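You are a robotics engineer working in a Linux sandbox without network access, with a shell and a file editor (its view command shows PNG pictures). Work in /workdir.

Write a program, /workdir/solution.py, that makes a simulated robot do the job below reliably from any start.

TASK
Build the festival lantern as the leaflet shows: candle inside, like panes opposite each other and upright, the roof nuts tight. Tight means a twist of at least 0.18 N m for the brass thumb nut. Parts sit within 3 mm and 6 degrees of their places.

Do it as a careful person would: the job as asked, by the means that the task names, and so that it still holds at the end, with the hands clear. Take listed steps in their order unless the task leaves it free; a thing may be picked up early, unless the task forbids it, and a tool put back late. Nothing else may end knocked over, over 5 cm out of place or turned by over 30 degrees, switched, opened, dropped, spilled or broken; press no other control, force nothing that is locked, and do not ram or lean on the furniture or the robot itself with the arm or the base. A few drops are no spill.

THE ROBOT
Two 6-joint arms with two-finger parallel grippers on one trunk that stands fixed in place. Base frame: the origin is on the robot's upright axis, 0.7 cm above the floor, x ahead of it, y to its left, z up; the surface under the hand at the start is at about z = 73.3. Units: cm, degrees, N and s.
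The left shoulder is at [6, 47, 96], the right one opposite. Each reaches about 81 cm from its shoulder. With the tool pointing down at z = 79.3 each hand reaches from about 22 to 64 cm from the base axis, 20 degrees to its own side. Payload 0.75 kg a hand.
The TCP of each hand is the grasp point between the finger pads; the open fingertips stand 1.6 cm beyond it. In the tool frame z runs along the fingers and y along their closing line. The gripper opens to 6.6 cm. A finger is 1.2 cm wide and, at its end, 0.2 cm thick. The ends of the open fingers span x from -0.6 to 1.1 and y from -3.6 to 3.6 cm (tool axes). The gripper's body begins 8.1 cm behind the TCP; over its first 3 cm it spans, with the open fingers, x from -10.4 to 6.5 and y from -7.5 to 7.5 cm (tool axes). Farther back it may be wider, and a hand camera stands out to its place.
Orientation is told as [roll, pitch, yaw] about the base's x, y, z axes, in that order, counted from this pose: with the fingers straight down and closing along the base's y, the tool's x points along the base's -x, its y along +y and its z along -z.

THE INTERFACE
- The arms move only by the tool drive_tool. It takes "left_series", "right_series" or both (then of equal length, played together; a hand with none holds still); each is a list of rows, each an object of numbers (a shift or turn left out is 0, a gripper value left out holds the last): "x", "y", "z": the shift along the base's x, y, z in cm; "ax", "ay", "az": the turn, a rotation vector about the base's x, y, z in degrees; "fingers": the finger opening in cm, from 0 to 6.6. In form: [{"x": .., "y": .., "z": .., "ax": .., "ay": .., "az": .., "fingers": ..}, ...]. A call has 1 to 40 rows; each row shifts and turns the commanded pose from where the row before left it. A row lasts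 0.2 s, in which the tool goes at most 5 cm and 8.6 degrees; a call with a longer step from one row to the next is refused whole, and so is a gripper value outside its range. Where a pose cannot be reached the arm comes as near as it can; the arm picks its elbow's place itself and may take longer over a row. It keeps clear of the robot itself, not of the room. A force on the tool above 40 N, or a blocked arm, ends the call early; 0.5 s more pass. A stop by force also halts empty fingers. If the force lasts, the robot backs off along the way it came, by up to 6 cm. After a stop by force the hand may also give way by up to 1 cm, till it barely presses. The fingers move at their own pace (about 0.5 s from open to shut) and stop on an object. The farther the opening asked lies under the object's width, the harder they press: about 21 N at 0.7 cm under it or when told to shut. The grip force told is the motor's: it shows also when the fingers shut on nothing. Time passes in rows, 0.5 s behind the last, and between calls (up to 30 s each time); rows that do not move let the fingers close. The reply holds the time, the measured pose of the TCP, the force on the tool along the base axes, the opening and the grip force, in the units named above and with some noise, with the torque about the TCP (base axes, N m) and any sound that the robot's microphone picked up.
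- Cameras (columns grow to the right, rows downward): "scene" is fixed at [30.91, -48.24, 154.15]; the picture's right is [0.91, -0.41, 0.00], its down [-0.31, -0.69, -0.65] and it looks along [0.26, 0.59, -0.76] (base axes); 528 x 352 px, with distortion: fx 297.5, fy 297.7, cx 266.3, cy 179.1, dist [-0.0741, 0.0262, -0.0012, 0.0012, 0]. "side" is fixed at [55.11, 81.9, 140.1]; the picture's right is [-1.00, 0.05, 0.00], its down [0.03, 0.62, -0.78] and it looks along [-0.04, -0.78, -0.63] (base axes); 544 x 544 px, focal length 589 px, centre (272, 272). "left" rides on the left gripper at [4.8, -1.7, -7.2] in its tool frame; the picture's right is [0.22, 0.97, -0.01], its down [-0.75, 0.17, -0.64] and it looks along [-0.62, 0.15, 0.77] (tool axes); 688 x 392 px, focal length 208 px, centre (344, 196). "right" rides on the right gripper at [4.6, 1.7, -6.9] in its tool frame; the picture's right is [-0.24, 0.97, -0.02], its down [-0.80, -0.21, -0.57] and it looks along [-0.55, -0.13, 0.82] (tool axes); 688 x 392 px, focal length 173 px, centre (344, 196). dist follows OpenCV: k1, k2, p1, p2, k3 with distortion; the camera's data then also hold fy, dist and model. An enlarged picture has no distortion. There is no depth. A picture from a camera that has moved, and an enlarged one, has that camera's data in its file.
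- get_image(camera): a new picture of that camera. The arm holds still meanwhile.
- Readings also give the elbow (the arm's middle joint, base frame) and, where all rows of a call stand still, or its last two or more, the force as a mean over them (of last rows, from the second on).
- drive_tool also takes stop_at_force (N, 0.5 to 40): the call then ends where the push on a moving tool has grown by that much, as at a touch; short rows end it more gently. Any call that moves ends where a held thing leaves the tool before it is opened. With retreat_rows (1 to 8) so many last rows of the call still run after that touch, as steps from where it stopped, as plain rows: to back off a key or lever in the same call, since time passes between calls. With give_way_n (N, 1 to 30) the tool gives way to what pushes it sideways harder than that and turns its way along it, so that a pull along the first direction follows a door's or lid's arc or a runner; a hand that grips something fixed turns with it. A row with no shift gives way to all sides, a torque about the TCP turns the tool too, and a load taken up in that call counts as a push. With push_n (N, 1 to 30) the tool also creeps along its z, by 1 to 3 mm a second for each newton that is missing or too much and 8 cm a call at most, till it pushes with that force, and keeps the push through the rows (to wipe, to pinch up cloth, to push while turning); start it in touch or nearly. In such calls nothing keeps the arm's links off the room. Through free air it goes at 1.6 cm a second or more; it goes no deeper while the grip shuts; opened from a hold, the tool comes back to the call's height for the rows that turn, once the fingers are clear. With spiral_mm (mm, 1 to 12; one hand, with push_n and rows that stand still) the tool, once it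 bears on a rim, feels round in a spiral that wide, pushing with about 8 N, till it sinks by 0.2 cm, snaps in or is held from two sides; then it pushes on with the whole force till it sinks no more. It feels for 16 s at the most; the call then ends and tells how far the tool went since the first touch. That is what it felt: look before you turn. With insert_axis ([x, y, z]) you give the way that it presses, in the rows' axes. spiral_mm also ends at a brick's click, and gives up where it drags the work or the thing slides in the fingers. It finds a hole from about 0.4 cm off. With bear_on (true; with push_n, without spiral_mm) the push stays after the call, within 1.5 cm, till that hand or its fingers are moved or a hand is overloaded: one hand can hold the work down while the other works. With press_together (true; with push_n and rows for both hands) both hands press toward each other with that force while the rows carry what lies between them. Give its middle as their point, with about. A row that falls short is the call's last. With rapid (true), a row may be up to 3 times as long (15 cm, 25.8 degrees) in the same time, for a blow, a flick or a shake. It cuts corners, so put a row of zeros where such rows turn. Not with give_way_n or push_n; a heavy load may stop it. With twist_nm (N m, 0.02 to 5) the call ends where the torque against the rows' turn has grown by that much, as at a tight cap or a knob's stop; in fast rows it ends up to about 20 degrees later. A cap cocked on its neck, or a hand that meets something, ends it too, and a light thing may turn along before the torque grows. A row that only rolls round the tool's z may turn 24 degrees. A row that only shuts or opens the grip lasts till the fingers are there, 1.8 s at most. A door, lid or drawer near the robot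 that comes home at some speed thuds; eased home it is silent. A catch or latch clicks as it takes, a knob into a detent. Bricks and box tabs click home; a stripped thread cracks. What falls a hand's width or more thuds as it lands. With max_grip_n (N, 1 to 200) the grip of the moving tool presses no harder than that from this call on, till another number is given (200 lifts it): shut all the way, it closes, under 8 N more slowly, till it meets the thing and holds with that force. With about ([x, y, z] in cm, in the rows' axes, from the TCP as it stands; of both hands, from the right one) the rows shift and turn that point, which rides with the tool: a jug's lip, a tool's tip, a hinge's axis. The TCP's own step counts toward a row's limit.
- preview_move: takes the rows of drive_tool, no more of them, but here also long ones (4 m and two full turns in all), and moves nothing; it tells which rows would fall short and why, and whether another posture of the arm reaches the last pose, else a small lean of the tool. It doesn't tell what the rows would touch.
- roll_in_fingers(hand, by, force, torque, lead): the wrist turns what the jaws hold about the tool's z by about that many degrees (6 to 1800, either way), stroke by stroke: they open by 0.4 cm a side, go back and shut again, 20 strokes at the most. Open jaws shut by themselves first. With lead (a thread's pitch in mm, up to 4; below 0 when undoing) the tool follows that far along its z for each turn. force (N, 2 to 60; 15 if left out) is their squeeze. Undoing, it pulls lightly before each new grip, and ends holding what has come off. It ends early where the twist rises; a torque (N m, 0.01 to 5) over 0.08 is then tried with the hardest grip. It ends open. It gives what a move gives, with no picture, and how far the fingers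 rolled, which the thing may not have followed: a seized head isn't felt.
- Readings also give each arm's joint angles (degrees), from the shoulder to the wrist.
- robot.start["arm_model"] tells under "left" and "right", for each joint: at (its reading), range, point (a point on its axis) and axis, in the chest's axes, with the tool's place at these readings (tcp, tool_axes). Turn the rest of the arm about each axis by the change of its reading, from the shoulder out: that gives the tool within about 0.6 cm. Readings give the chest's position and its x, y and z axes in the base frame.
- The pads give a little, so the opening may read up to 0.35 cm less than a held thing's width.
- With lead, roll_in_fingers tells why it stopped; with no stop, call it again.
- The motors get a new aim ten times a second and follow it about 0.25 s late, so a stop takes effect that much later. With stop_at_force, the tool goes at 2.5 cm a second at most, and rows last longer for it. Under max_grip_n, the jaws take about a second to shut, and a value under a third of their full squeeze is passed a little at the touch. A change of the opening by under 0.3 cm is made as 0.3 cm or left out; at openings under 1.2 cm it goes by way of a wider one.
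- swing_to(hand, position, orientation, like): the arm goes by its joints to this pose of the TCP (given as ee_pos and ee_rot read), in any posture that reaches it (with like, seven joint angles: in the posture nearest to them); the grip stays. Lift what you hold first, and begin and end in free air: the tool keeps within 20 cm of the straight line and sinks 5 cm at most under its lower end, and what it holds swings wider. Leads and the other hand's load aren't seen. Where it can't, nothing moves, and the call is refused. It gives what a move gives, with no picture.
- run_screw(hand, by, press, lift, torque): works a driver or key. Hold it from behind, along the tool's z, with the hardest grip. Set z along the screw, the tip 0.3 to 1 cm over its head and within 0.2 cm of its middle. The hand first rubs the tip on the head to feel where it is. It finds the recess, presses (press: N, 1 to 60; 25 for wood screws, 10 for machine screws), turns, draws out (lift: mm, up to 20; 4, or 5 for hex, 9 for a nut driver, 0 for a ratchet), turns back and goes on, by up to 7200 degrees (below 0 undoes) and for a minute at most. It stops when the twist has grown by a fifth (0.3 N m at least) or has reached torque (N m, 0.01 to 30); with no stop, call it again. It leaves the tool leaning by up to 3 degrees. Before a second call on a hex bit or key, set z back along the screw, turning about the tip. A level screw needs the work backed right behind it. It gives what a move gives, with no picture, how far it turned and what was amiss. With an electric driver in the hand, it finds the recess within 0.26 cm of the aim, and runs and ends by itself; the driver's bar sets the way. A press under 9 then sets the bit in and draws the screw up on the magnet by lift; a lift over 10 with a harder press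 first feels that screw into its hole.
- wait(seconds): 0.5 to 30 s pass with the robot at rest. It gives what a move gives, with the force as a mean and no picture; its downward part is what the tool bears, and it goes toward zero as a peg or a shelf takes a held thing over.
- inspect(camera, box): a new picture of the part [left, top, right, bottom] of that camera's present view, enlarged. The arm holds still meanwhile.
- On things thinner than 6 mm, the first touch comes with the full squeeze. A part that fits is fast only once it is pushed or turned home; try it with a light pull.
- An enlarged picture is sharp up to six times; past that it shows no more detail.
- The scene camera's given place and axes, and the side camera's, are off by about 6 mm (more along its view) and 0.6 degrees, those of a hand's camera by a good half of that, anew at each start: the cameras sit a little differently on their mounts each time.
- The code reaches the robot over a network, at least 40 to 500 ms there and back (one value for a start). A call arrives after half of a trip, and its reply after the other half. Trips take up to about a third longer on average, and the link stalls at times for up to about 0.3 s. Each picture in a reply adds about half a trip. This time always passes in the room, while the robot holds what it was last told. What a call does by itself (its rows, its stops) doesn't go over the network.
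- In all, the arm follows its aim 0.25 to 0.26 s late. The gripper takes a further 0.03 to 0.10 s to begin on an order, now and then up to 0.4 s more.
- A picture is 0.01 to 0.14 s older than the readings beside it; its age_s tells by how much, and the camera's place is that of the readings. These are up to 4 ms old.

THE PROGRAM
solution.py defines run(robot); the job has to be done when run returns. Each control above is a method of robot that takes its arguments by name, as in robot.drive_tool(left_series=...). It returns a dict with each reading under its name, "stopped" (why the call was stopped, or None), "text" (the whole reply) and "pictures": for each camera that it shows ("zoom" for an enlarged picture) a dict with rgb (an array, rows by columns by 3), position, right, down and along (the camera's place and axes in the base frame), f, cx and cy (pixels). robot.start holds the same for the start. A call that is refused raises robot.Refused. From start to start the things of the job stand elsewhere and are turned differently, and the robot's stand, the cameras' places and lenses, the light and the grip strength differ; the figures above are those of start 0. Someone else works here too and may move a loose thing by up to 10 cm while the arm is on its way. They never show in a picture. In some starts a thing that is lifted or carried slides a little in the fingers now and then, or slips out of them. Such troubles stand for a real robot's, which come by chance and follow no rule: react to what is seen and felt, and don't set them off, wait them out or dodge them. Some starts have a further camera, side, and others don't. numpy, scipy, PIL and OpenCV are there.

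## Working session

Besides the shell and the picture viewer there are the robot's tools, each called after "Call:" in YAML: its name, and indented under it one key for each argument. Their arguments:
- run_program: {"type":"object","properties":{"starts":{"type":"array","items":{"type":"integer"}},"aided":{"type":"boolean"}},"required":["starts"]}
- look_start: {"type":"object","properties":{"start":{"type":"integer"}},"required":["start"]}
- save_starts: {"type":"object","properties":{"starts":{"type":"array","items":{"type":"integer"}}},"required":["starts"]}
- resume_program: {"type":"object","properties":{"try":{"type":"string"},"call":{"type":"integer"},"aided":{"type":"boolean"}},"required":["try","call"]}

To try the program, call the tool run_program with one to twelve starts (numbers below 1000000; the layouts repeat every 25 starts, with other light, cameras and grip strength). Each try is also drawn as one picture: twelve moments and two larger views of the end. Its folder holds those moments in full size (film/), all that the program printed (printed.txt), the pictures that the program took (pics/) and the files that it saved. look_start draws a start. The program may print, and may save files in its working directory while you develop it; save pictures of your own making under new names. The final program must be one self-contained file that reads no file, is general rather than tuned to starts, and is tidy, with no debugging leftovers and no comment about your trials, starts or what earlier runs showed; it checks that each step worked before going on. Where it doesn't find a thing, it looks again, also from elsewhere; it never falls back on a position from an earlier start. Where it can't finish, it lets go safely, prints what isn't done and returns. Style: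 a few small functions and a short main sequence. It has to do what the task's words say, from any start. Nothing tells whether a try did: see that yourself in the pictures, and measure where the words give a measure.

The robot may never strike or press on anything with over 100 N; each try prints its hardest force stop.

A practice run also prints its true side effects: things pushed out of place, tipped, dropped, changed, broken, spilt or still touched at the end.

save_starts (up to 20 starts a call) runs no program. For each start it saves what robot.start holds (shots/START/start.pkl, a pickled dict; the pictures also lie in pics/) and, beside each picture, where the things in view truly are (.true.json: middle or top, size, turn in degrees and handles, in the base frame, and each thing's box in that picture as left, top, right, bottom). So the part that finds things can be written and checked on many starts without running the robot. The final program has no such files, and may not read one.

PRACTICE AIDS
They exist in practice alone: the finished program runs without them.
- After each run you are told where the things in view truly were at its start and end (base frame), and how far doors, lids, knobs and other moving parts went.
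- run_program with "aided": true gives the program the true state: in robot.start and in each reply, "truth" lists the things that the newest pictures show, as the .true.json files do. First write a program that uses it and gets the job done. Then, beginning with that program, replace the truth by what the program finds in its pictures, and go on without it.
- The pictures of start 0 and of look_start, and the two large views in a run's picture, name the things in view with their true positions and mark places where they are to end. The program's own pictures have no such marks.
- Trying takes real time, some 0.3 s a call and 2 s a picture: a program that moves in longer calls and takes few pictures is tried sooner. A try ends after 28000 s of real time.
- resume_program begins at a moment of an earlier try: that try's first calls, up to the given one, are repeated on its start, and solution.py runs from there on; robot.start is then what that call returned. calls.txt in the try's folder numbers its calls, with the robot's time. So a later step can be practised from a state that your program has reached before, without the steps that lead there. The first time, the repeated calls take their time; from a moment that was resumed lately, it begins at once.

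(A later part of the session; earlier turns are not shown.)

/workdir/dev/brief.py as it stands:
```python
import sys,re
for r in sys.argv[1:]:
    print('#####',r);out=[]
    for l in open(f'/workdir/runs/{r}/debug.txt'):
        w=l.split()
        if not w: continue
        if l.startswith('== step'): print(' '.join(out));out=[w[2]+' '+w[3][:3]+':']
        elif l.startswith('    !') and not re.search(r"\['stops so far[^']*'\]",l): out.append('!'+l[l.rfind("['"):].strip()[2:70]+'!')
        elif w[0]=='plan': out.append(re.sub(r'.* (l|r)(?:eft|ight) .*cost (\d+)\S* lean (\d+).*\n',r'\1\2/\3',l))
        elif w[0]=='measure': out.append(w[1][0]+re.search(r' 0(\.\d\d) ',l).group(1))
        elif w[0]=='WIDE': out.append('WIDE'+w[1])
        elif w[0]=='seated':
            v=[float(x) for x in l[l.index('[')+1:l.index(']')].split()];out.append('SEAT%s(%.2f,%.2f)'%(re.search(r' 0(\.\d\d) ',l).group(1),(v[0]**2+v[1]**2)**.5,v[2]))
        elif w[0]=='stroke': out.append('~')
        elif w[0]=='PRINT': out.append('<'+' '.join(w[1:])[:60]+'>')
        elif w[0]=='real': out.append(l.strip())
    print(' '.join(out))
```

Call:
run_program:
  starts: [51,52,53,54,55,56,57,58,61,64,71,74]

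```text
start 51: the program ran to its end; ended at 3037 s after 1309 calls; force stops 0; side effects: none; picture: runs/049_start51/film.png
truly, at the start (base frame, cm): lantern base middle [56.3, 13.0, 81.0], turned -71.0 degrees; grooved post middle [48.2, 44.2, 80.1], turned -89.0 degrees; grooved post middle [53.0, 47.2, 80.1], turned -74.0 degrees; grooved post middle [59.2, 43.3, 80.1], turned -178.0 degrees; grooved post middle [64.9, 44.3, 80.1], turned 173.0 degrees; red lantern pane middle [47.9, 31.3, 80.0], turned -83.0 degrees; yellow lantern pane middle [60.5, 32.8, 80.0], turned -83.0 degrees; red lantern pane middle [54.2, 32.0, 80.0], turned -83.0 degrees; yellow lantern pane middle [66.7, 33.5, 80.0], turned -83.0 degrees; battery candle middle [52.4, -22.2, 76.8], turned 133.0 degrees; lantern roof middle [67.7, -13.3, 76.2], turned -82.0 degrees; brass thumb nut middle [46.1, -6.7, 74.0], turned 106.0 degrees; brass thumb nut middle [49.2, -11.2, 74.0], turned 110.0 degrees; brass thumb nut middle [44.4, -17.1, 74.0], turned 128.0 degrees; brass thumb nut middle [44.1, -24.1, 74.0], turned 62.0 degrees; small socket wheel middle [19.0, 78.0, 74.8], turned -100.0 degrees
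truly, at the end (base frame, cm): lantern base middle [29.7, 4.8, 81.0], turned -116.0 degrees; grooved post middle [32.4, -2.9, 81.4], turned 64.0 degrees; grooved post middle [27.0, 12.5, 81.4], turned -116.0 degrees; grooved post middle [37.5, 7.5, 81.4], turned 155.0 degrees; grooved post middle [22.0, 2.2, 81.4], turned 154.0 degrees; red lantern pane middle [32.2, 10.0, 81.3], turned -26.0 degrees; yellow lantern pane middle [24.5, 7.4, 81.3], turned -116.0 degrees; red lantern pane middle [27.2, -0.4, 81.3], turned -26.0 degrees; yellow lantern pane middle [34.9, 2.2, 81.3], turned 64.0 degrees; battery candle middle [29.7, 4.8, 79.2], turned 164.0 degrees; lantern roof middle [29.7, 5.0, 90.5], turned -26.0 degrees; brass thumb nut middle [32.4, -2.9, 89.0], turned -81.0 degrees; brass thumb nut middle [37.4, 7.5, 89.0], turned -90.0 degrees; brass thumb nut middle [27.1, 12.6, 89.0], turned 126.0 degrees; brass thumb nut middle [22.0, 2.2, 89.0], turned -94.0 degrees; white melon seed dish middle [52.7, -43.4, 74.9], turned -23.0 degrees
Mishap: the right arm was stopped: stopped in row 7 (right hand): the held thing left the tool; the commanded pose is now the measured one.

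start 52: the program ran to its end; ended at 2867 s after 1391 calls; force stops 0; side effects: none; picture: runs/049_start52/film.png
truly, at the start (base frame, cm): lantern base middle [51.3, 7.6, 80.2], turned -61.0 degrees; grooved post middle [41.3, 37.3, 79.4], turned 91.0 degrees; grooved post middle [48.9, 35.4, 79.4], turned -163.0 degrees; grooved post middle [55.0, 36.3, 79.4], turned 164.0 degrees; grooved post middle [60.6, 36.3, 79.4], turned -104.0 degrees; red lantern pane middle [43.1, 26.1, 79.3], turned -88.0 degrees; yellow lantern pane middle [54.3, 26.6, 79.3], turned -88.0 degrees; red lantern pane middle [48.7, 26.3, 79.3], turned -88.0 degrees; yellow lantern pane middle [59.9, 26.8, 79.3], turned -88.0 degrees; battery candle middle [72.5, -33.0, 76.5], turned 46.0 degrees; lantern roof middle [62.2, -12.6, 75.9], turned -93.0 degrees; brass thumb nut middle [43.0, -8.6, 74.0], turned 68.0 degrees; brass thumb nut middle [43.9, -16.8, 74.0], turned 98.0 degrees; brass thumb nut middle [53.7, -27.5, 74.0], turned 117.0 degrees; brass thumb nut middle [38.7, -24.9, 74.0], turned 117.0 degrees; pine parts board middle [51.5, 30.7, 74.5], turned -88.0 degrees
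truly, at the end (base frame, cm): lantern base middle [30.1, 4.0, 80.2], turned -63.0 degrees; grooved post middle [23.2, 6.3, 80.5], turned 27.0 degrees; grooved post middle [27.8, -2.9, 80.5], turned 116.0 degrees; grooved post middle [37.0, 1.7, 80.5], turned -153.0 degrees; grooved post middle [32.4, 10.9, 80.5], turned -153.0 degrees; red lantern pane middle [32.4, -0.6, 80.5], turned 27.0 degrees; yellow lantern pane middle [25.5, 1.8, 80.5], turned -64.0 degrees; red lantern pane middle [27.8, 8.6, 80.5], turned 27.0 degrees; yellow lantern pane middle [34.7, 6.3, 80.5], turned -64.0 degrees; battery candle middle [30.0, 3.9, 78.6], turned -138.0 degrees; lantern roof middle [30.1, 4.1, 88.7], turned -63.0 degrees; brass thumb nut middle [37.0, 1.7, 87.3], turned 104.0 degrees; brass thumb nut middle [23.2, 6.3, 87.3], turned 91.0 degrees; brass thumb nut middle [32.4, 10.9, 87.3], turned -102.0 degrees; brass thumb nut middle [27.8, -2.9, 87.3], turned 129.0 degrees; white melon seed dish middle [49.9, -46.3, 74.8], turned 52.0 degrees

start 53: the program ran to its end; ended at 3001 s after 1460 calls; force stops 0; side effects: none; picture: runs/049_start53/film.png
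truly, at the start (base frame, cm): lantern base middle [62.3, 12.4, 81.9], turned -50.0 degrees; grooved post middle [48.2, 40.6, 81.1], turned -100.0 degrees; grooved post middle [55.7, 43.0, 81.1], turned -82.0 degrees; grooved post middle [60.2, 41.2, 81.1], turned -176.0 degrees; grooved post middle [64.4, 40.5, 81.1], turned -75.0 degrees; red lantern pane middle [47.8, 31.7, 81.1], turned -94.0 degrees; yellow lantern pane middle [58.9, 30.9, 81.1], turned -94.0 degrees; red lantern pane middle [53.3, 31.3, 81.1], turned -94.0 degrees; yellow lantern pane middle [64.4, 30.5, 81.1], turned -94.0 degrees; battery candle middle [67.1, -27.3, 78.3], turned 102.0 degrees; lantern roof middle [65.9, -16.1, 77.7], turned -73.0 degrees; brass thumb nut middle [39.4, 5.6, 75.7], turned 49.0 degrees; brass thumb nut middle [45.1, -13.4, 75.7], turned 113.0 degrees; brass thumb nut middle [52.0, -12.1, 75.7], turned 71.0 degrees; brass thumb nut middle [52.3, -27.2, 75.7], turned 131.0 degrees; small socket wheel middle [33.8, 83.0, 76.5], turned -37.0 degrees
truly, at the end (base frame, cm): lantern base middle [29.4, 3.5, 81.9], turned -51.0 degrees; grooved post middle [36.5, 2.8, 82.2], turned -141.0 degrees; grooved post middle [22.2, 4.2, 82.2], turned -141.0 degrees; grooved post middle [30.1, 10.7, 82.2], turned 129.0 degrees; grooved post middle [28.6, -3.7, 82.2], turned -141.0 degrees; red lantern pane middle [32.5, -0.5, 82.2], turned -140.0 degrees; yellow lantern pane middle [25.4, 0.3, 82.2], turned -51.0 degrees; red lantern pane middle [26.1, 7.4, 82.2], turned -141.0 degrees; yellow lantern pane middle [33.3, 6.7, 82.2], turned -51.0 degrees; battery candle middle [29.3, 3.5, 80.3], turned 121.0 degrees; lantern roof middle [29.3, 3.6, 90.3], turned -51.0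 degrees; brass thumb nut middle [30.1, 10.7, 89.0], turned 14.0 degrees; brass thumb nut middle [22.2, 4.2, 89.0], turned 125.0 degrees; brass thumb nut middle [36.5, 2.8, 89.0], turned -167.0 degrees; brass thumb nut middle [28.7, -3.6, 89.0], turned 158.0 degrees; white melon seed dish middle [42.2, -37.0, 76.7], turned -41.0 degrees

start 54: the program ran to its end; ended at 2956 s after 1343 calls; force stops 0; side effects: none; picture: runs/049_start54/film.png
truly, at the start (base frame, cm): lantern base middle [56.4, -1.6, 81.9], turned -115.0 degrees; grooved post middle [46.8, 32.5, 81.0], turned 142.0 degrees; grooved post middle [51.7, 34.5, 81.0], turned 124.0 degrees; grooved post middle [59.5, 37.8, 81.0], turned -132.0 degrees; grooved post middle [61.2, 41.9, 81.0], turned -25.0 degrees; red lantern pane middle [64.2, 29.8, 81.0], turned -55.0 degrees; yellow lantern pane middle [54.8, 23.3, 81.0], turned -55.0 degrees; red lantern pane middle [59.5, 26.5, 81.0], turned -55.0 degrees; yellow lantern pane middle [68.9, 33.1, 81.0], turned -55.0 degrees; battery candle middle [59.4, -38.8, 78.1], turned 90.0 degrees; lantern roof middle [63.0, -22.1, 77.5], turned -95.0 degrees; brass thumb nut middle [47.1, -8.7, 75.5], turned 58.0 degrees; brass thumb nut middle [48.3, -20.9, 75.5], turned 75.0 degrees; brass thumb nut middle [43.9, -25.1, 75.5], turned 76.0 degrees; brass thumb nut middle [37.4, -20.4, 75.5], turned 92.0 degrees; small socket wheel middle [31.5, 67.0, 76.2], turned -136.0 degrees
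truly, at the end (base frame, cm): lantern base middle [30.0, 3.8, 81.9], turned -116.0 degrees; grooved post middle [32.4, -3.2, 82.2], turned 154.0 degrees; grooved post middle [37.0, 6.2, 82.2], turned 154.0 degrees; grooved post middle [27.6, 10.8, 82.2], turned 154.0 degrees; grooved post middle [23.0, 1.4, 82.2], turned -117.0 degrees; red lantern pane middle [27.7, -0.9, 82.1], turned -26.0 degrees; yellow lantern pane middle [25.3, 6.0, 82.1], turned -116.0 degrees; red lantern pane middle [32.2, 8.6, 82.1], turned -26.0 degrees; yellow lantern pane middle [34.7, 1.5, 82.1], turned -116.0 degrees; battery candle middle [30.0, 3.9, 80.2], turned 149.0 degrees; lantern roof middle [30.0, 3.8, 90.5], turned -26.0 degrees; brass thumb nut middle [23.0, 1.4, 89.1], turned 37.0 degrees; brass thumb nut middle [32.4, -3.2, 89.1], turned 57.0 degrees; brass thumb nut middle [37.0, 6.3, 89.1], turned -141.0 degrees; brass thumb nut middle [27.6, 10.9, 89.1], turned 71.0 degrees; white melon seed dish middle [42.1, -46.2, 76.5], turned -61.0 degrees

start 55: the program ran to its end; ended at 2815 s after 1339 calls; force stops 0; side effects: none; picture: runs/049_start55/film.png
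truly, at the start (base frame, cm): lantern base middle [59.7, 4.5, 82.0], turned -103.0 degrees; grooved post middle [37.2, 36.5, 81.1], turned 55.0 degrees; grooved post middle [41.5, 34.0, 81.1], turned 152.0 degrees; grooved post middle [48.5, 35.2, 81.1], turned -167.0 degrees; grooved post middle [55.3, 37.0, 81.1], turned -20.0 degrees; red lantern pane middle [40.0, 21.9, 81.1], turned -77.0 degrees; yellow lantern pane middle [52.0, 24.8, 81.1], turned -77.0 degrees; red lantern pane middle [46.0, 23.3, 81.1], turned -77.0 degrees; yellow lantern pane middle [58.0, 26.2, 81.1], turned -77.0 degrees; battery candle middle [56.6, -36.6, 77.9], turned 96.0 degrees; lantern roof middle [62.5, -19.0, 77.3], turned -90.0 degrees; brass thumb nut middle [49.6, -13.8, 75.1], turned 52.0 degrees; brass thumb nut middle [50.5, -20.6, 75.1], turned 95.0 degrees; brass thumb nut middle [48.4, -27.1, 75.1], turned 91.0 degrees; brass thumb nut middle [37.4, -22.2, 75.1], turned 125.0 degrees; pine parts board middle [48.1, 28.6, 75.7], turned -77.0 degrees
truly, at the end (base frame, cm): lantern base middle [28.3, 5.2, 82.0], turned -70.0 degrees; grooved post middle [21.1, 8.6, 82.4], turned 20.0 degrees; grooved post middle [31.7, 12.4, 82.4], turned 110.0 degrees; grooved post middle [24.9, -2.1, 82.4], turned 110.0 degrees; grooved post middle [35.5, 1.7, 82.4], turned -70.0 degrees; red lantern pane middle [26.4, 10.4, 82.3], turned 20.0 degrees; yellow lantern pane middle [23.0, 3.2, 82.3], turned -70.0 degrees; red lantern pane middle [30.2, -0.2, 82.3], turned 20.0 degrees; yellow lantern pane middle [33.6, 7.1, 82.3], turned -70.0 degrees; battery candle middle [28.3, 5.2, 80.2], turned 101.0 degrees; lantern roof middle [28.2, 5.2, 91.3], turned -70.0 degrees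; brass thumb nut middle [35.5, 1.8, 89.8], turned -166.0 degrees; brass thumb nut middle [21.1, 8.6, 89.8], turned -105.0 degrees; brass thumb nut middle [31.7, 12.4, 89.8], turned 19.0 degrees; brass thumb nut middle [24.9, -2.0, 89.8], turned -79.0 degrees; white melon seed dish middle [46.3, -48.1, 76.1], turned 21.0 degrees
Mishap: the nut is not where it was.

start 56: the program ran to its end; ended at 1629 s after 919 calls; force stops 0; side effects: none; picture: runs/049_start56/film.png
truly, at the start (base frame, cm): lantern base middle [53.9, 9.8, 82.5], turned -95.0 degrees; grooved post middle [42.0, 47.2, 81.6], turned -18.0 degrees; grooved post middle [47.4, 43.4, 81.6], turned 114.0 degrees; grooved post middle [52.2, 48.2, 81.6], turned -171.0 degrees; grooved post middle [59.5, 49.0, 81.6], turned 84.0 degrees; red lantern pane middle [43.4, 32.3, 81.5], turned -85.0 degrees; yellow lantern pane middle [55.9, 33.4, 81.5], turned -85.0 degrees; red lantern pane middle [49.6, 32.9, 81.5], turned -85.0 degrees; yellow lantern pane middle [62.2, 34.0, 81.5], turned -85.0 degrees; battery candle middle [64.1, -31.1, 78.3], turned 83.0 degrees; lantern roof middle [64.2, -13.3, 77.6], turned -75.0 degrees; brass thumb nut middle [40.3, -5.2, 75.5], turned 139.0 degrees; brass thumb nut middle [47.7, -13.7, 75.5], turned 60.0 degrees; brass thumb nut middle [40.6, -14.5, 75.5], turned 88.0 degrees; brass thumb nut middle [51.9, -12.8, 75.5], turned 62.0 degrees; pine parts board middle [52.1, 37.8, 76.1], turned -85.0 degrees
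truly, at the end (base frame, cm): lantern base middle [29.7, 3.5, 82.5], turned -112.0 degrees; grooved post middle [42.0, 47.2, 81.6], turned -18.0 degrees; grooved post middle [57.1, 43.4, 76.7], turned 18.0 degrees; grooved post middle [52.2, 48.2, 81.6], turned -171.0 degrees; grooved post middle [40.1, 43.8, 76.7], turned 91.0 degrees; red lantern pane middle [43.4, 32.3, 81.5], turned -85.0 degrees; yellow lantern pane middle [55.9, 33.4, 81.5], turned -85.0 degrees; red lantern pane middle [49.6, 32.9, 81.5], turned -85.0 degrees; yellow lantern pane middle [62.2, 34.0, 81.5], turned -85.0 degrees; battery candle middle [29.6, 3.4, 80.6], turned 133.0 degrees; lantern roof middle [64.2, -13.3, 77.6], turned -75.0 degrees; brass thumb nut middle [31.2, -25.9, 75.5], turned 79.0 degrees; brass thumb nut middle [47.7, -13.7, 75.5], turned 60.0 degrees; brass thumb nut middle [40.6, -14.5, 75.5], turned 88.0 degrees; brass thumb nut middle [51.9, -12.8, 75.5], turned 62.0 degrees; white melon seed dish middle [48.1, -36.4, 76.3], turned 62.0 degrees
Mishap: the post does not go in.
Mishap: the post does not go in.
Mishap: the post does not go in.
Mishap: the post does not go in.
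Mishap: the post does not go in.
Not built in: post, post, post, post, red pane, red pane, yellow pane, yellow pane, roof, nut, nut, nut, nut

start 57: the program ran to its end; ended at 3756 s after 1506 calls; force stops 0; side effects: none; picture: runs/049_start57/film.png
truly, at the start (base frame, cm): lantern base middle [54.6, 6.0, 82.0], turned -107.0 degrees; grooved post middle [45.7, 45.7, 81.1], turned -33.0 degrees; grooved post middle [48.5, 43.5, 81.1], turned 148.0 degrees; grooved post middle [53.7, 37.8, 81.1], turned -134.0 degrees; grooved post middle [60.7, 33.7, 81.1], turned -74.0 degrees; red lantern pane middle [38.0, 35.6, 81.1], turned -126.0 degrees; yellow lantern pane middle [47.7, 28.4, 81.1], turned -126.0 degrees; red lantern pane middle [42.8, 32.0, 81.1], turned -126.0 degrees; yellow lantern pane middle [52.5, 24.9, 81.1], turned -126.0 degrees; battery candle middle [52.2, -32.0, 78.0], turned 131.0 degrees; lantern roof middle [62.3, -15.3, 77.3], turned -105.0 degrees; brass thumb nut middle [44.1, -8.7, 75.3], turned 100.0 degrees; brass thumb nut middle [47.3, -13.0, 75.3], turned 86.0 degrees; brass thumb nut middle [42.8, -16.0, 75.3], turned 90.0 degrees; brass thumb nut middle [42.4, -22.5, 75.3], turned 99.0 degrees; pine parts board middle [48.1, 33.7, 75.8], turned -126.0 degrees
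truly, at the end (base frame, cm): lantern base middle [28.5, 4.5, 82.0], turned -49.0 degrees; grooved post middle [20.7, 5.1, 82.3], turned -50.0 degrees; grooved post middle [36.3, 4.0, 82.3], turned 130.0 degrees; grooved post middle [27.9, -3.3, 82.3], turned -138.0 degrees; grooved post middle [29.1, 12.3, 82.3], turned -139.0 degrees; red lantern pane middle [24.8, 8.6, 82.3], turned 41.0 degrees; yellow lantern pane middle [24.3, 0.8, 82.3], turned 131.0 degrees; red lantern pane middle [32.0, 0.3, 82.3], turned 41.0 degrees; yellow lantern pane middle [32.6, 8.2, 82.3], turned 131.0 degrees; battery candle middle [28.4, 4.5, 80.2], turned 169.0 degrees; lantern roof middle [28.5, 4.6, 91.1], turned -49.0 degrees; brass thumb nut middle [20.7, 5.1, 89.6], turned -169.0 degrees; brass thumb nut middle [27.9, -3.3, 89.6], turned 142.0 degrees; brass thumb nut middle [36.3, 3.9, 89.6], turned 146.0 degrees; brass thumb nut middle [29.1, 12.3, 89.6], turned 25.0 degrees; yellow walnut dish middle [44.4, -51.2, 76.2], turned -168.0 degrees
Mishap: the candle is not where it was.

start 58: the program ran to its end; ended at 2840 s after 1345 calls; force stops 0; side effects: none; picture: runs/049_start58/film.png
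truly, at the start (base frame, cm): lantern base middle [59.3, 11.8, 82.7], turned -98.0 degrees; grooved post middle [42.9, 46.1, 81.8], turned 104.0 degrees; grooved post middle [47.4, 46.0, 81.8], turned 95.0 degrees; grooved post middle [53.8, 43.4, 81.8], turned 35.0 degrees; grooved post middle [60.5, 46.1, 81.8], turned 109.0 degrees; red lantern pane middle [42.0, 32.6, 81.8], turned -95.0 degrees; yellow lantern pane middle [54.7, 31.6, 81.8], turned -95.0 degrees; red lantern pane middle [48.3, 32.1, 81.8], turned -95.0 degrees; yellow lantern pane middle [61.1, 31.0, 81.8], turned -95.0 degrees; battery candle middle [59.3, -27.1, 78.5], turned 102.0 degrees; lantern roof middle [62.3, -12.9, 77.8], turned -85.0 degrees; brass thumb nut middle [45.4, 4.0, 75.6], turned 109.0 degrees; brass thumb nut middle [43.4, -10.8, 75.6], turned 81.0 degrees; brass thumb nut middle [42.3, -21.1, 75.6], turned 92.0 degrees; brass thumb nut middle [49.3, -24.6, 75.6], turned 73.0 degrees; pine parts board middle [51.7, 36.6, 76.2], turned -95.0 degrees
truly, at the end (base frame, cm): lantern base middle [30.0, 6.6, 82.7], turned -45.0 degrees; grooved post middle [29.9, 14.8, 83.1], turned 45.0 degrees; grooved post middle [38.3, 6.6, 83.1], turned 45.0 degrees; grooved post middle [30.0, -1.8, 83.1], turned -45.0 degrees; grooved post middle [21.7, 6.5, 83.1], turned 45.0 degrees; red lantern pane middle [25.8, 10.6, 83.1], turned -134.0 degrees; yellow lantern pane middle [25.9, 2.3, 83.1], turned -45.0 degrees; red lantern pane middle [34.1, 2.3, 83.1], turned -135.0 degrees; yellow lantern pane middle [34.1, 10.6, 83.1], turned -45.0 degrees; lantern roof middle [30.0, 6.6, 92.4], turned -44.0 degrees; brass thumb nut middle [38.2, 6.6, 90.9], turned 134.0 degrees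; brass thumb nut middle [21.7, 6.5, 90.9], turned 61.0 degrees; brass thumb nut middle [30.0, -1.7, 90.9], turned 54.0 degrees; brass thumb nut middle [29.9, 14.8, 90.9], turned -126.0 degrees; white melon seed dish middle [45.5, -43.5, 76.6], turned -36.0 degrees; yellow walnut dish middle [52.4, -52.0, 76.6], turned 176.0 degrees

start 61: the program ran to its end; ended at 3005 s after 1429 calls; force stops 0; side effects: none; picture: runs/049_start61/film.png
truly, at the start (base frame, cm): lantern base middle [58.2, -16.2, 81.2], turned -85.0 degrees; grooved post middle [40.7, 20.8, 80.3], turned 81.0 degrees; grooved post middle [46.9, 19.5, 80.3], turned -100.0 degrees; grooved post middle [51.5, 20.0, 80.3], turned -86.0 degrees; grooved post middle [57.4, 21.4, 80.3], turned -63.0 degrees; red lantern pane middle [42.1, 7.4, 80.3], turned -85.0 degrees; yellow lantern pane middle [48.4, 8.0, 80.3], turned -85.0 degrees; red lantern pane middle [54.7, 8.5, 80.3], turned -85.0 degrees; yellow lantern pane middle [61.1, 9.1, 80.3], turned -85.0 degrees; battery candle middle [54.0, -40.5, 77.0], turned 119.0 degrees; lantern roof middle [67.4, -40.7, 76.3], turned -63.0 degrees; brass thumb nut middle [66.2, -27.5, 74.1], turned 78.0 degrees; brass thumb nut middle [48.1, -35.2, 74.1], turned 49.0 degrees; brass thumb nut middle [49.5, -50.9, 74.1], turned 114.0 degrees; brass thumb nut middle [41.9, -47.8, 74.1], turned 108.0 degrees; pine parts board middle [50.9, 13.0, 74.7], turned -85.0 degrees
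truly, at the end (base frame, cm): lantern base middle [27.5, -0.9, 81.2], turned -104.0 degrees; grooved post middle [23.2, 6.2, 81.6], turned -15.0 degrees; grooved post middle [34.5, 3.3, 81.6], turned 166.0 degrees; grooved post middle [20.4, -5.1, 81.6], turned 166.0 degrees; grooved post middle [31.7, -8.0, 81.6], turned -104.0 degrees; red lantern pane middle [28.8, 4.7, 81.5], turned -14.0 degrees; yellow lantern pane middle [21.8, 0.4, 81.5], turned -104.0 degrees; red lantern pane middle [26.1, -6.7, 81.5], turned -14.0 degrees; yellow lantern pane middle [33.1, -2.4, 81.5], turned -104.0 degrees; battery candle middle [27.4, -0.9, 79.4], turned 178.0 degrees; lantern roof middle [27.4, -0.9, 90.8], turned 166.0 degrees; brass thumb nut middle [20.4, -5.1, 89.3], turned -8.0 degrees; brass thumb nut middle [31.7, -8.0, 89.3], turned -96.0 degrees; brass thumb nut middle [23.3, 6.2, 89.3], turned 26.0 degrees; brass thumb nut middle [34.6, 3.3, 89.3], turned -50.0 degrees; small socket wheel middle [22.2, 43.3, 74.8], turned -95.0 degrees
Mishap: the candle is not where it was.

start 64: the program ran to its end; ended at 3796 s after 1618 calls; force stops 0; side effects: none; picture: runs/049_start64/film.png
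truly, at the start (base frame, cm): lantern base middle [58.0, 10.0, 82.6], turned -73.0 degrees; grooved post middle [45.4, 40.9, 81.7], turned -80.0 degrees; grooved post middle [52.0, 43.4, 81.7], turned -7.0 degrees; grooved post middle [60.1, 41.3, 81.7], turned 179.0 degrees; grooved post middle [65.9, 41.0, 81.7], turned 140.0 degrees; red lantern pane middle [48.2, 28.6, 81.6], turned -85.0 degrees; yellow lantern pane middle [61.0, 29.7, 81.6], turned -85.0 degrees; red lantern pane middle [54.6, 29.1, 81.6], turned -85.0 degrees; yellow lantern pane middle [67.4, 30.2, 81.6], turned -85.0 degrees; battery candle middle [73.1, -25.3, 78.4], turned 125.0 degrees; lantern roof middle [63.9, -10.3, 77.7], turned -81.0 degrees; brass thumb nut middle [46.0, -4.0, 75.4], turned 143.0 degrees; brass thumb nut middle [52.1, -13.0, 75.4], turned 71.0 degrees; brass thumb nut middle [48.6, -20.1, 75.4], turned 80.0 degrees; brass thumb nut middle [55.6, -24.9, 75.4], turned 91.0 degrees; small socket wheel middle [26.2, 79.2, 76.1], turned -80.0 degrees
truly, at the end (base frame, cm): lantern base middle [29.7, 6.2, 82.6], turned -43.0 degrees; grooved post middle [21.3, 5.8, 83.0], turned -133.0 degrees; grooved post middle [29.3, 14.6, 83.0], turned -43.0 degrees; grooved post middle [38.1, 6.5, 83.0], turned 138.0 degrees; grooved post middle [30.1, -2.2, 83.0], turned 138.0 degrees; red lantern pane middle [25.3, 10.1, 82.9], turned -132.0 degrees; yellow lantern pane middle [25.7, 1.7, 82.9], turned -42.0 degrees; red lantern pane middle [34.0, 2.2, 82.9], turned -133.0 degrees; yellow lantern pane middle [33.6, 10.5, 82.9], turned 137.0 degrees; battery candle middle [29.7, 6.2, 80.7], turned -9.0 degrees; lantern roof middle [29.7, 6.1, 92.4], turned -42.0 degrees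; brass thumb nut middle [21.3, 5.8, 90.8], turned 41.0 degrees; brass thumb nut middle [38.1, 6.5, 90.8], turned 152.0 degrees; brass thumb nut middle [29.3, 14.5, 90.8], turned -160.0 degrees; brass thumb nut middle [30.1, -2.2, 90.8], turned 35.0 degrees; white melon seed dish middle [50.6, -41.1, 76.2], turned 28.0 degrees
Mishap: the fingers missed the nut.

start 71: the program ran to its end; ended at 3201 s after 1376 calls; force stops 0; side effects: none; picture: runs/049_start71/film.png
truly, at the start (base frame, cm): lantern base middle [62.8, 12.7, 81.5], turned -56.0 degrees; grooved post middle [41.4, 40.7, 80.7], turned 124.0 degrees; grooved post middle [44.6, 44.5, 80.7], turned -21.0 degrees; grooved post middle [50.3, 41.1, 80.7], turned 82.0 degrees; grooved post middle [58.1, 40.9, 80.7], turned 34.0 degrees; red lantern pane middle [40.2, 30.0, 80.6], turned -89.0 degrees; yellow lantern pane middle [52.3, 30.3, 80.6], turned -89.0 degrees; red lantern pane middle [46.3, 30.1, 80.6], turned -89.0 degrees; yellow lantern pane middle [58.3, 30.4, 80.6], turned -89.0 degrees; battery candle middle [60.9, -28.4, 77.6], turned 126.0 degrees; lantern roof middle [65.3, -14.5, 76.9], turned -69.0 degrees; brass thumb nut middle [39.9, 1.1, 74.8], turned 97.0 degrees; brass thumb nut middle [48.8, -13.6, 74.8], turned 61.0 degrees; brass thumb nut middle [49.3, -21.1, 74.8], turned 67.0 degrees; brass thumb nut middle [38.7, -19.0, 74.8], turned 94.0 degrees; pine parts board middle [49.0, 34.7, 75.4], turned -89.0 degrees
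truly, at the end (base frame, cm): lantern base middle [29.2, 5.4, 81.5], turned -58.0 degrees; grooved post middle [21.7, 7.3, 81.9], turned 32.0 degrees; grooved post middle [36.9, 3.6, 81.9], turned 32.0 degrees; grooved post middle [31.0, 13.0, 81.9], turned -59.0 degrees; red lantern pane middle [32.1, 0.7, 81.8], turned 32.0 degrees; yellow lantern pane middle [34.0, 8.2, 81.8], turned -58.0 degrees; red lantern pane middle [26.3, 10.1, 81.8], turned -148.0 degrees; yellow lantern pane middle [24.5, 2.6, 81.8], turned -58.0 degrees; battery candle middle [29.3, 5.5, 79.8], turned 143.0 degrees; lantern roof middle [29.2, 5.4, 90.7], turned -58.0 degrees; brass thumb nut middle [36.8, 3.7, 89.2], turned 118.0 degrees; brass thumb nut middle [27.5, -2.2, 89.2], turned -175.0 degrees; brass thumb nut middle [21.6, 7.2, 89.2], turned -131.0 degrees; brass thumb nut middle [31.0, 13.0, 89.2], turned 84.0 degrees; white melon seed dish middle [49.4, -37.0, 75.7], turned 21.0 degrees; pine parts board middle [48.9, 34.7, 75.4], turned -89.0 degrees

start 74: the program ran to its end; ended at 3532 s after 1645 calls; force stops 0; side effects: none; picture: runs/049_start74/film.png
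truly, at the start (base frame, cm): lantern base middle [57.9, -2.3, 80.5], turned -67.0 degrees; grooved post middle [50.2, 36.6, 79.7], turned 169.0 degrees; grooved post middle [56.0, 31.3, 79.7], turned 170.0 degrees; grooved post middle [59.9, 30.2, 79.7], turned -155.0 degrees; grooved post middle [67.9, 30.7, 79.7], turned 144.0 degrees; red lantern pane middle [47.3, 22.7, 79.7], turned -107.0 degrees; yellow lantern pane middle [58.3, 19.4, 79.7], turned -107.0 degrees; red lantern pane middle [51.4, 22.8, 79.7], turned -117.0 degrees; yellow lantern pane middle [63.8, 17.7, 79.7], turned -107.0 degrees; battery candle middle [44.0, -43.4, 76.7], turned 77.0 degrees; lantern roof middle [60.3, -25.0, 76.1], turned -102.0 degrees; brass thumb nut middle [41.7, -11.1, 74.1], turned 78.0 degrees; brass thumb nut middle [48.9, -20.2, 74.1], turned 114.0 degrees; brass thumb nut middle [40.9, -25.6, 74.1], turned 102.0 degrees; brass thumb nut middle [45.2, -31.5, 74.1], turned 90.0 degrees; small socket wheel middle [34.3, 69.1, 74.9], turned -32.0 degrees
truly, at the end (base frame, cm): lantern base middle [29.8, 4.0, 80.5], turned -61.0 degrees; grooved post middle [37.0, 1.9, 80.8], turned 119.0 degrees; grooved post middle [31.9, 11.1, 80.8], turned 119.0 degrees; grooved post middle [22.7, 6.1, 80.8], turned 118.0 degrees; grooved post middle [27.8, -3.2, 80.8], turned 119.0 degrees; red lantern pane middle [32.4, -0.6, 80.8], turned -151.0 degrees; yellow lantern pane middle [25.2, 1.5, 80.8], turned 118.0 degrees; red lantern pane middle [27.3, 8.6, 80.8], turned -151.0 degrees; yellow lantern pane middle [34.4, 6.6, 80.8], turned -62.0 degrees; battery candle middle [29.8, 4.1, 78.8], turned 108.0 degrees; lantern roof middle [29.9, 4.1, 89.2], turned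 -61.0 degrees; brass thumb nut middle [37.0, 1.9, 87.8], turned -162.0 degrees; brass thumb nut middle [27.8, -3.2, 87.8], turned -109.0 degrees; brass thumb nut middle [31.9, 11.1, 87.8], turned 95.0 degrees; brass thumb nut middle [22.7, 6.1, 87.8], turned -98.0 degrees; white melon seed dish middle [44.8, -50.7, 75.1], turned -2.0 degrees
```

```bash
cd /workdir && rm -rf /tmp/src_049 && cp -r src /tmp/src_049 && python3 dev/brief.py runs/049_start56 2>&1 | head -40; grep -n "" runs/049_start56/debug.txt | sed -n 1,140p | cut -c1-170
```

```text
##### runs/049_start56
Traceback (most recent call last):
  File "/workdir/dev/brief.py", line 4, in <module>
    for l in open(f'/workdir/runs/{r}/debug.txt'):
             ~~~~^^^^^^^^^^^^^^^^^^^^^^^^^^^^^^^^
FileNotFoundError: [Errno 2] No such file or directory: '/workdir/runs/runs/049_start56/debug.txt'
1:    . t2.5 l n1 [ 33.96  24.24 106.99] lag[-0.    0.01 -0.02 -0.01 -0.14 -0.  ] gap 6.60 0N F[-2.8, 1.3, -2.6] T0.04  
2:    . t5.6 l n12 [ 29.94  43.92 102.47] lag[ 0.46  0.23  0.45 -0.1  -0.06  0.65] gap 6.60 0N F[2.3, -0.5, 1.0] T0.04  
3:    . t6.5 r n1 [34.88 -4.82 96.27] lag[ 0.02  0.04 -0.02 -0.03  0.21  0.02] gap 6.60 0N F[1.8, 2.6, 1.2] T0.00  
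4:    . t11.4 r n21 [ 29.95 -43.96 102.44] lag[-0.23  0.02  0.58 -0.08 -0.26 -0.54] gap 6.60 0N F[2.2, 0.1, 1.3] T-0.04  
5:    . t14.1 l n10 [ 43.93  50.06 100.65] lag[ 0.1   0.34 -0.48 -0.34 -0.19  0.3 ] gap 6.60 0N F[-3.3, -0.3, -1.5] T-0.04  
6:    . view 0 left f=215
7:    . t18.2 l n16 [58.1  50.17 99.57] lag[-0.05  0.13 -0.15 -0.23  0.11 -0.06] gap 6.60 0N F[-5.8, -1.3, -1.1] T0.07  
8:    . view 1 left f=215
9:    . t23.3 l n21 [59.   34.13 99.29] lag[-0.29 -1.23  0.22  0.27 -0.24 -0.51] gap 6.60 0N F[0.8, 0.6, -1.3] T-0.03  
10:    . view 2 left f=215
11:    . t26.3 l n10 [ 46.15  31.95 101.16] lag[-0.16 -0.75  0.69  0.2   0.15 -0.3 ] gap 6.60 0N F[3.2, -1.0, 0.0] T0.00  
12:    . view 3 left f=215
13:    . t30.2 l n15 [50.89 17.07 99.79] lag[-0.24  0.89 -0.9   0.56  0.21 -0.26] gap 6.60 0N F[-3.7, 3.4, -0.4] T0.05  
14:    . view 4 left f=215
15:    . t34.4 l n16 [35.99 19.98 99.39] lag[-0.16 -0.35  0.66  0.15 -0.4   0.37] gap 6.60 0N F[3.3, -3.8, 0.3] T0.04  
16:    . view 5 left f=215
17:    . t37.5 l n11 [48.98  7.   99.81] lag[ 0.2   0.43 -0.11 -0.4  -0.51  0.22] gap 6.60 0N F[-4.1, 3.7, -1.9] T0.00  
18:    . view 6 left f=215
19:    . t40.2 l n9 [38.06  0.92 98.75] lag[-0.15 -1.06  0.46  0.19  0.25 -0.24] gap 6.60 0N F[3.5, -4.8, 0.7] T-0.07  
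20:    . view 7 left f=215
21:    . t44.2 l n15 [ 27.97   9.84 104.18] lag[ 0.27 -0.49  0.34 -0.3   0.56  0.35] gap 6.60 0N F[2.3, -5.6, 0.9] T-0.01  
22:    . view 8 left f=215
23:    . t47.7 l n13 [42.   26.94 99.2 ] lag[ 0.09 -0.59  0.58  0.19 -0.37 -0.22] gap 6.60 0N F[3.9, -3.1, 0.6] T-0.04  
24:    . view 9 left f=215
25:    . t53.1 l n22 [49.91 25.98 99.71] lag[ 0.2   0.71 -0.86 -0.19  0.46  0.38] gap 6.60 0N F[-4.3, 2.3, -2.4] T0.02  
26:    . view 10 left f=215
27:    . t55.9 l n9 [ 36.06  24.1  100.22] lag[-0.14 -0.43  0.41 -0.16 -0.14 -0.16] gap 6.60 0N F[3.6, -3.3, 0.1] T-0.04  
28:    . view 11 left f=215
29:    . t59.8 l n15 [ 24.1   22.07 100.3 ] lag[-0.27 -0.15  0.33  0.    0.05 -0.34] gap 6.60 0N F[2.1, -2.4, 2.1] T-0.06  
30:    . view 12 left f=215
31:    . t62.6 l n9 [ 27.95  35.99 100.25] lag[ 0.28 -0.17  0.37 -0.03  0.07  0.27] gap 6.60 0N F[1.9, -1.6, -0.3] T-0.01  
32:    . view 13 left f=215
33:    . t67.0 l n17 [ 30.02  44.04 102.13] lag[-0.13 -0.5   0.4   0.24 -0.04 -0.22] gap 6.60 0N F[3.5, -0.1, 1.8] T0.03  
34:    . view 14 left f=215
35:    . t70.0 r n10 [ 43.89 -50.03 100.83] lag[-0.08  0.61 -0.46  0.22 -0.29 -0.09] gap 6.60 0N F[-2.3, 0.8, -0.7] T0.06  
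36:    . view 15 right f=170
37:    . t74.1 r n16 [ 58.16 -50.09  99.58] lag[ 0.01  0.02  0.01  0.06  0.06 -0.09] gap 6.60 0N F[-5.3, 0.8, -0.6] T-0.02  
38:    . view 16 right f=170
39:    . t79.2 r n21 [ 58.94 -33.98  99.32] lag[ 0.03 -0.94 -0.29 -0.01  0.34  0.47] gap 6.60 0N F[4.7, 0.4, 0.3] T0.00  
40:    . view 17 right f=170
41:    . t82.2 r n10 [ 46.11 -32.04 101.08] lag[ 0.26 -0.63  0.36 -0.22  0.37  0.59] gap 6.60 0N F[4.4, 1.8, 0.7] T0.01  
42:    . view 18 right f=170
43:    . t86.1 r n15 [ 50.85 -17.01  99.93] lag[ 0.04  0.69 -0.33 -0.28 -0.5  -0.24] gap 6.60 0N F[-3.3, -2.6, -1.0] T-0.03  
44:    . view 19 right f=170
45:    . t90.3 r n16 [ 36.03 -19.94  99.22] lag[ 0.05 -0.55  0.52  0.16 -0.14 -0.71] gap 6.60 0N F[2.7, 3.5, -0.8] T-0.04  
46:    . view 20 right f=170
47:    . t93.4 r n11 [48.84 -7.07 99.8 ] lag[-0.18  0.77 -0.67  0.14 -0.27 -0.24] gap 6.60 0N F[-3.6, -2.7, -0.1] T-0.01  
48:    . view 21 right f=170
49:    . t96.2 r n9 [38.01 -0.83 98.74] lag[-0.01 -1.16  0.56  0.05  0.22  0.21] gap 6.60 0N F[2.9, 5.2, -0.2] T0.02  
50:    . view 22 right f=170
51:    . t100.1 r n15 [ 27.96 -10.01 104.08] lag[-0.15 -0.33 -0.07  0.25  0.6  -0.32] gap 6.60 0N F[2.8, 4.9, 0.3] T-0.01  
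52:    . view 23 right f=170
53:    . t103.7 r n13 [ 41.95 -27.11  99.37] lag[ 0.08 -0.28  0.64 -0.16 -0.84  0.33] gap 6.60 0N F[4.7, 1.1, 0.7] T0.02  
54:    . view 24 right f=170
55:    . t109.0 r n22 [ 50.08 -25.99  99.79] lag[-0.14  0.74 -0.8   0.23  0.84 -0.13] gap 6.60 0N F[-5.5, -2.4, -0.7] T-0.01  
56:    . view 25 right f=170
57:    . t111.8 r n9 [ 36.17 -24.06 100.19] lag[ 0.33 -0.71  0.7  -0.12 -0.26  0.41] gap 6.60 0N F[3.6, 3.7, 0.6] T0.00  
58:    . view 26 right f=170
59:    . t115.7 r n15 [ 24.02 -22.03 100.27] lag[ 0.46 -0.28  0.41 -0.58 -0.12  0.61] gap 6.60 0N F[3.2, 2.1, 0.4] T0.04  
60:    . view 27 right f=170
61:    . t118.5 r n9 [ 28.09 -35.94 100.25] lag[-0.13 -0.34  0.53 -0.08  0.25 -0.31] gap 6.60 0N F[3.5, 2.2, 0.6] T-0.04  
62:    . view 28 right f=170
63:    . t122.8 r n17 [ 29.8  -44.02 102.24] lag[-0.32 -0.05  0.35  0.16 -0.51  0.12] gap 6.60 0N F[1.9, 0.5, 2.0] T0.01  
64:    . view 29 right f=170
65:calib 7943 5586 0.92 [1409  292  139   53   34   14] 
66: [[-0.09  0.08  0.03 -0.73  2.83 -1.37  0.21 -0.1  -0.16  0.11 -0.05 -0.    0.1   0.38  0.22]
67: [ 0.44 -0.27 -0.08 -2.15  1.18 -2.89  0.13 -0.17 -0.43  0.27 -0.12 -0.   -0.1  -0.38 -0.22]]
68:    . fit 0
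69:find base [53.84  9.65 74.57] 0.60
70:    . fit 1
71:find roof [ 64.08 -13.55  74.43] 0.66
72:    . fit 2
73:find candle [ 63.98 -31.31  74.29] 0.50
74:    . fit 3
75:find yellow pane [43.23 32.26 75.68] 0.63
76:    . fit 4
77:find yellow pane [49.75 32.8  75.74] 0.48
78:    . fit 5
79:find yellow pane [56.41 33.33 75.67] 0.50
80:    . fit 6
81:find yellow pane [62.54 33.89 75.68] 0.44
82:colour 0.33
83:colour 0.36
84:colour 0.84
85:colour 0.80
86:    . fit 7
87:find post [47.53 43.31 75.67] 0.69
88:    . fit 8
89:find post [59.7  48.84 75.67] 0.66
90:    . fit 9
91:find post [42.15 47.16 75.67] 0.68
92:    . fit 10
93:find post [52.35 48.09 75.69] 0.60
94:    . fit 11
95:find nut [ 51.74 -13.12  74.46] 0.46
96:    . fit 12
97:find nut [ 47.76 -13.98  74.34] 0.45
98:    . fit 13
99:find nut [ 40.48 -14.69  74.15] 0.46
100:    . fit 14
101:find nut [40.22 -5.29 74.24] 0.47
102:    . fit 15
103:find board [52.24 37.73 74.57] 0.62
104:stock 1.05 [('base', [53.8, 9.7, 74.6]), ('board', [52.2, 37.7, 74.6]), ('roof', [64.1, -13.6, 74.4]), ('candle', [64.0, -31.3, 74.3]), ('red pane', [43.2, 32.3, 75.7
105:drag 10.88 left lean 5.00 [53.84  9.65] -5.64 [29.2   3.54] -22.92 1 3.23 0 2.14
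106:plan nut right [40.22 -5.29] cost 2.03 lean 0.00 [ 50.48  51.69  65.09   2.15  62.4  -51.22] [ 39.54  21.01 125.52   2.15  32.65  -2.14]
107:    . t154.5 l n4 [ 29.97  44.02 102.14] lag[-0.14 -0.54  0.49  0.1  -0.32 -0.13] gap 6.60 0N F[2.4, 0.0, 1.6] T0.04  
108:    . t160.2 r n25 [ 36.64 -11.    94.23] lag[ 0.07 -0.18 -0.39  0.19  0.41 -0.38] gap 6.60 0N F[-3.1, -2.9, -1.1] T0.02  
109:    . view 30 right f=848
110:    . t162.0 r n4 [ 36.74 -10.98  94.86] lag[ 0.   -1.03 -0.12  0.17  0.06 -0.08] gap 6.60 0N F[-0.2, 1.2, -1.6] T-0.01  
111:    . t163.8 r n6 [40.06 -4.95 94.41] lag[ 0.07  0.37 -0.84  0.06  0.45  0.2 ] gap 6.60 0N F[-5.3, -6.0, -0.8] T0.02  
112:    . t166.3 r n9 [40.09 -4.89 84.15] lag[-0.09  0.32  0.93  0.1  -0.66 -0.07] gap 6.60 0N F[0.4, 0.7, 2.2] T0.02  
113:    . view 31 right f=855
114:    . fit 16
115:    . fit 17
116:  measure nut 0.68 [ 0.09  0.    0.03  0.   -0.   -0.  ] [40.26 -5.21 74.28]
117:    . t169.0 r n8 [40.07 -4.9  79.3 ] lag[-0.07  0.59  0.26  0.04 -0.11 -0.  ] gap 4.40 0N F[0.4, 1.0, 1.4] T0.02  
118:    . view 32 right f=855
119:    . fit 18
120:    . fit 19
121:  measure nut 0.71 [ 0.    0.02  0.    0.   -0.    0.  ] [40.24 -5.2  74.28]
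122:    . t171.1 r n5 [39.99 -4.98 78.  ] lag[-0.05  0.51  0.19  0.   -0.25  0.04] gap 4.40 0N F[-0.9, -0.9, 2.0] T-0.03  
123:    . t172.6 r n4 [40.14 -4.87 77.45] lag[ 0.    0.68 -0.   -0.05 -0.19  0.18] gap 4.40 0N F[-1.7, -2.2, 1.7] T0.01  
124:    . t174.4 r n5 [40.09 -4.9  76.54] lag[ 0.04  0.63 -0.01 -0.07  0.29  0.18] gap 4.40 0N F[0.1, -0.4, 1.4] T0.05  
125:    . t175.9 r n4 [40.26 -4.68 76.49] lag[-0.02  0.98 -0.42 -0.01  0.34 -0.05] gap 4.40 0N F[-1.4, -1.7, 1.7] T-0.01  
126:  at grasp [ 0.13  0.17  0.21  0.49 -0.39 -0.12] 1.70
127:    . t177.0 r n1 [40.26 -4.72 76.41] lag[ 0.01  0.76 -0.32  0.    0.07  0.02] gap 2.52 34N F[-2.2, -3.2, 0.7] T-0.02  
128:  grip nut 2.52 2.57
129:    . t178.8 r n6 [40.25 -4.74 78.46] lag[-0.02 -1.3  -0.14  0.08  0.19 -0.04] gap 2.52 33N F[2.8, 2.9, -3.7] T0.01  
130:    . t179.7 r n1 [40.23 -4.76 78.46] lag[-0.02 -1.01 -0.34  0.05  0.21 -0.03] gap 2.52 33N F[1.7, 2.8, -3.8] T0.00  
131:  grip nut 2.52 2.57
132:    . t183.2 r n14 [40.16 -4.75 96.  ] lag[-0.04  0.48 -0.15 -0.07 -0.19  0.06] gap 2.52 33N F[-4.1, -4.3, -2.2] T0.03  
133:    . t187.3 r n17 [ 31.23 -25.71  96.51] lag[-0.17  0.08  0.2   0.   -0.11  0.2 ] gap 2.52 33N F[2.7, 3.3, -0.7] T0.01  
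134:    . t190.6 r n13 [ 31.46 -25.71  79.8 ] lag[ 0.16  0.85  0.43  0.07 -0.14 -0.08] gap 2.52 33N F[0.7, 0.0, 1.4] T0.00  
135:    . t192.5 r n6 [ 31.37 -25.65  78.64] lag[ 0.06  0.96  0.36  0.21 -0.18 -0.15] gap 2.52 33N F[0.1, 0.9, 1.5] T0.06  
136:   down 1.80 [0.05 0.03 1.94] 1.50
137:    . t193.9 r n4 [ 31.3  -25.68  78.25] lag[-0.1   0.87  0.15  0.2  -0.07 -0.14] gap 2.52 32N F[0.5, -0.6, 1.4] T0.03  
138:   down 1.50 [-0.02 -0.    1.55] 1.40
139:    . t195.4 r n4 [ 31.38 -25.57  77.96] lag[-0.1   0.84 -0.23 -0.03  0.19 -0.11] gap 2.52 32N F[-0.8, -1.2, 1.5] T0.03  
140:   down 1.20 [0.07 0.12 1.26] 1.50
```

View /workdir/runs/049_start56/film.png

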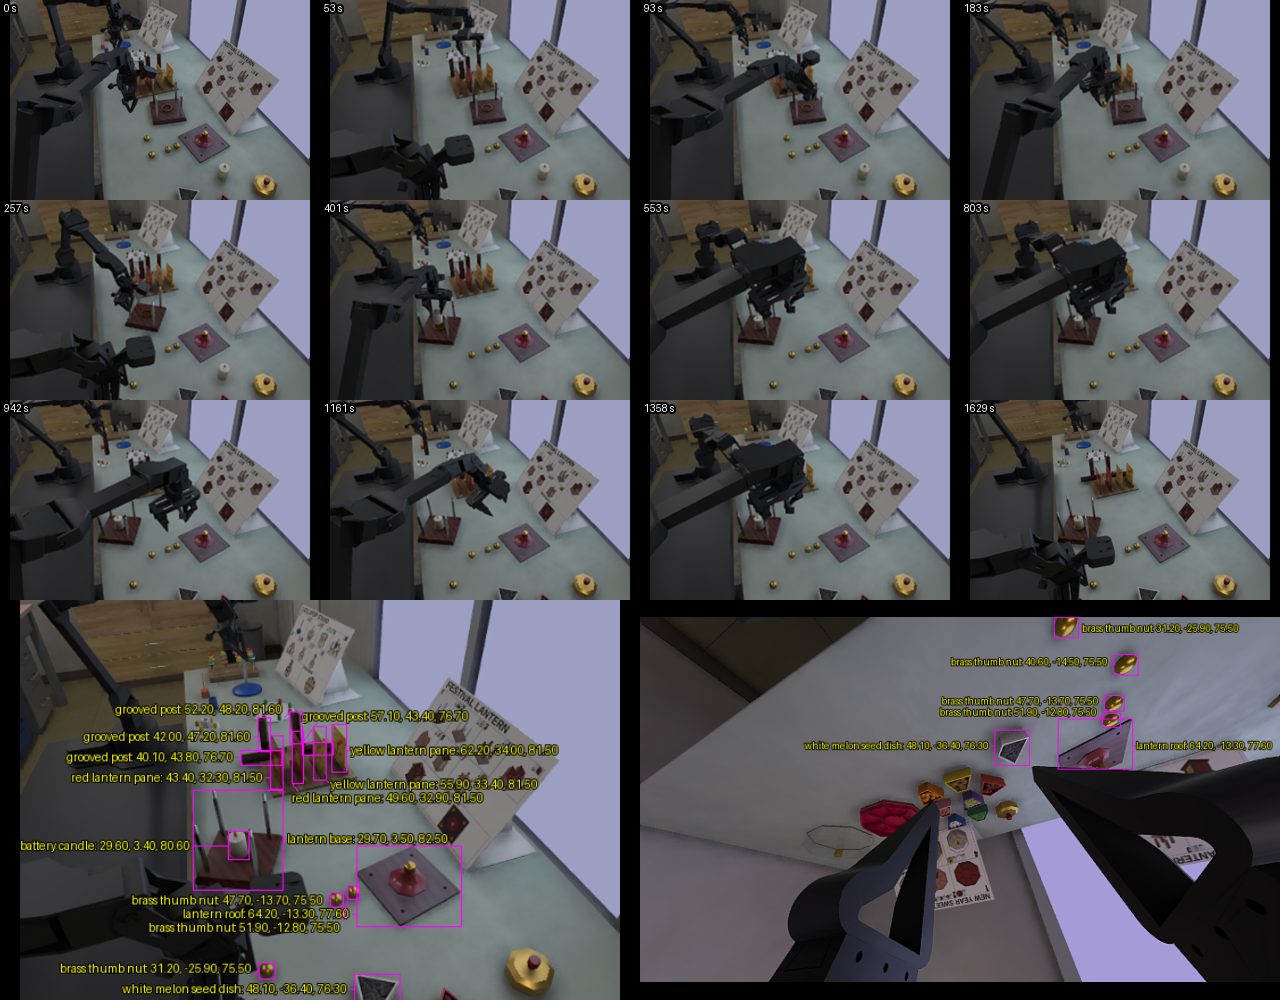

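```bash
cd /workdir && python3 dev/brief.py 049_start56 | cut -c1-200 | sed -n 20,110p
```

```text
(no output)
```

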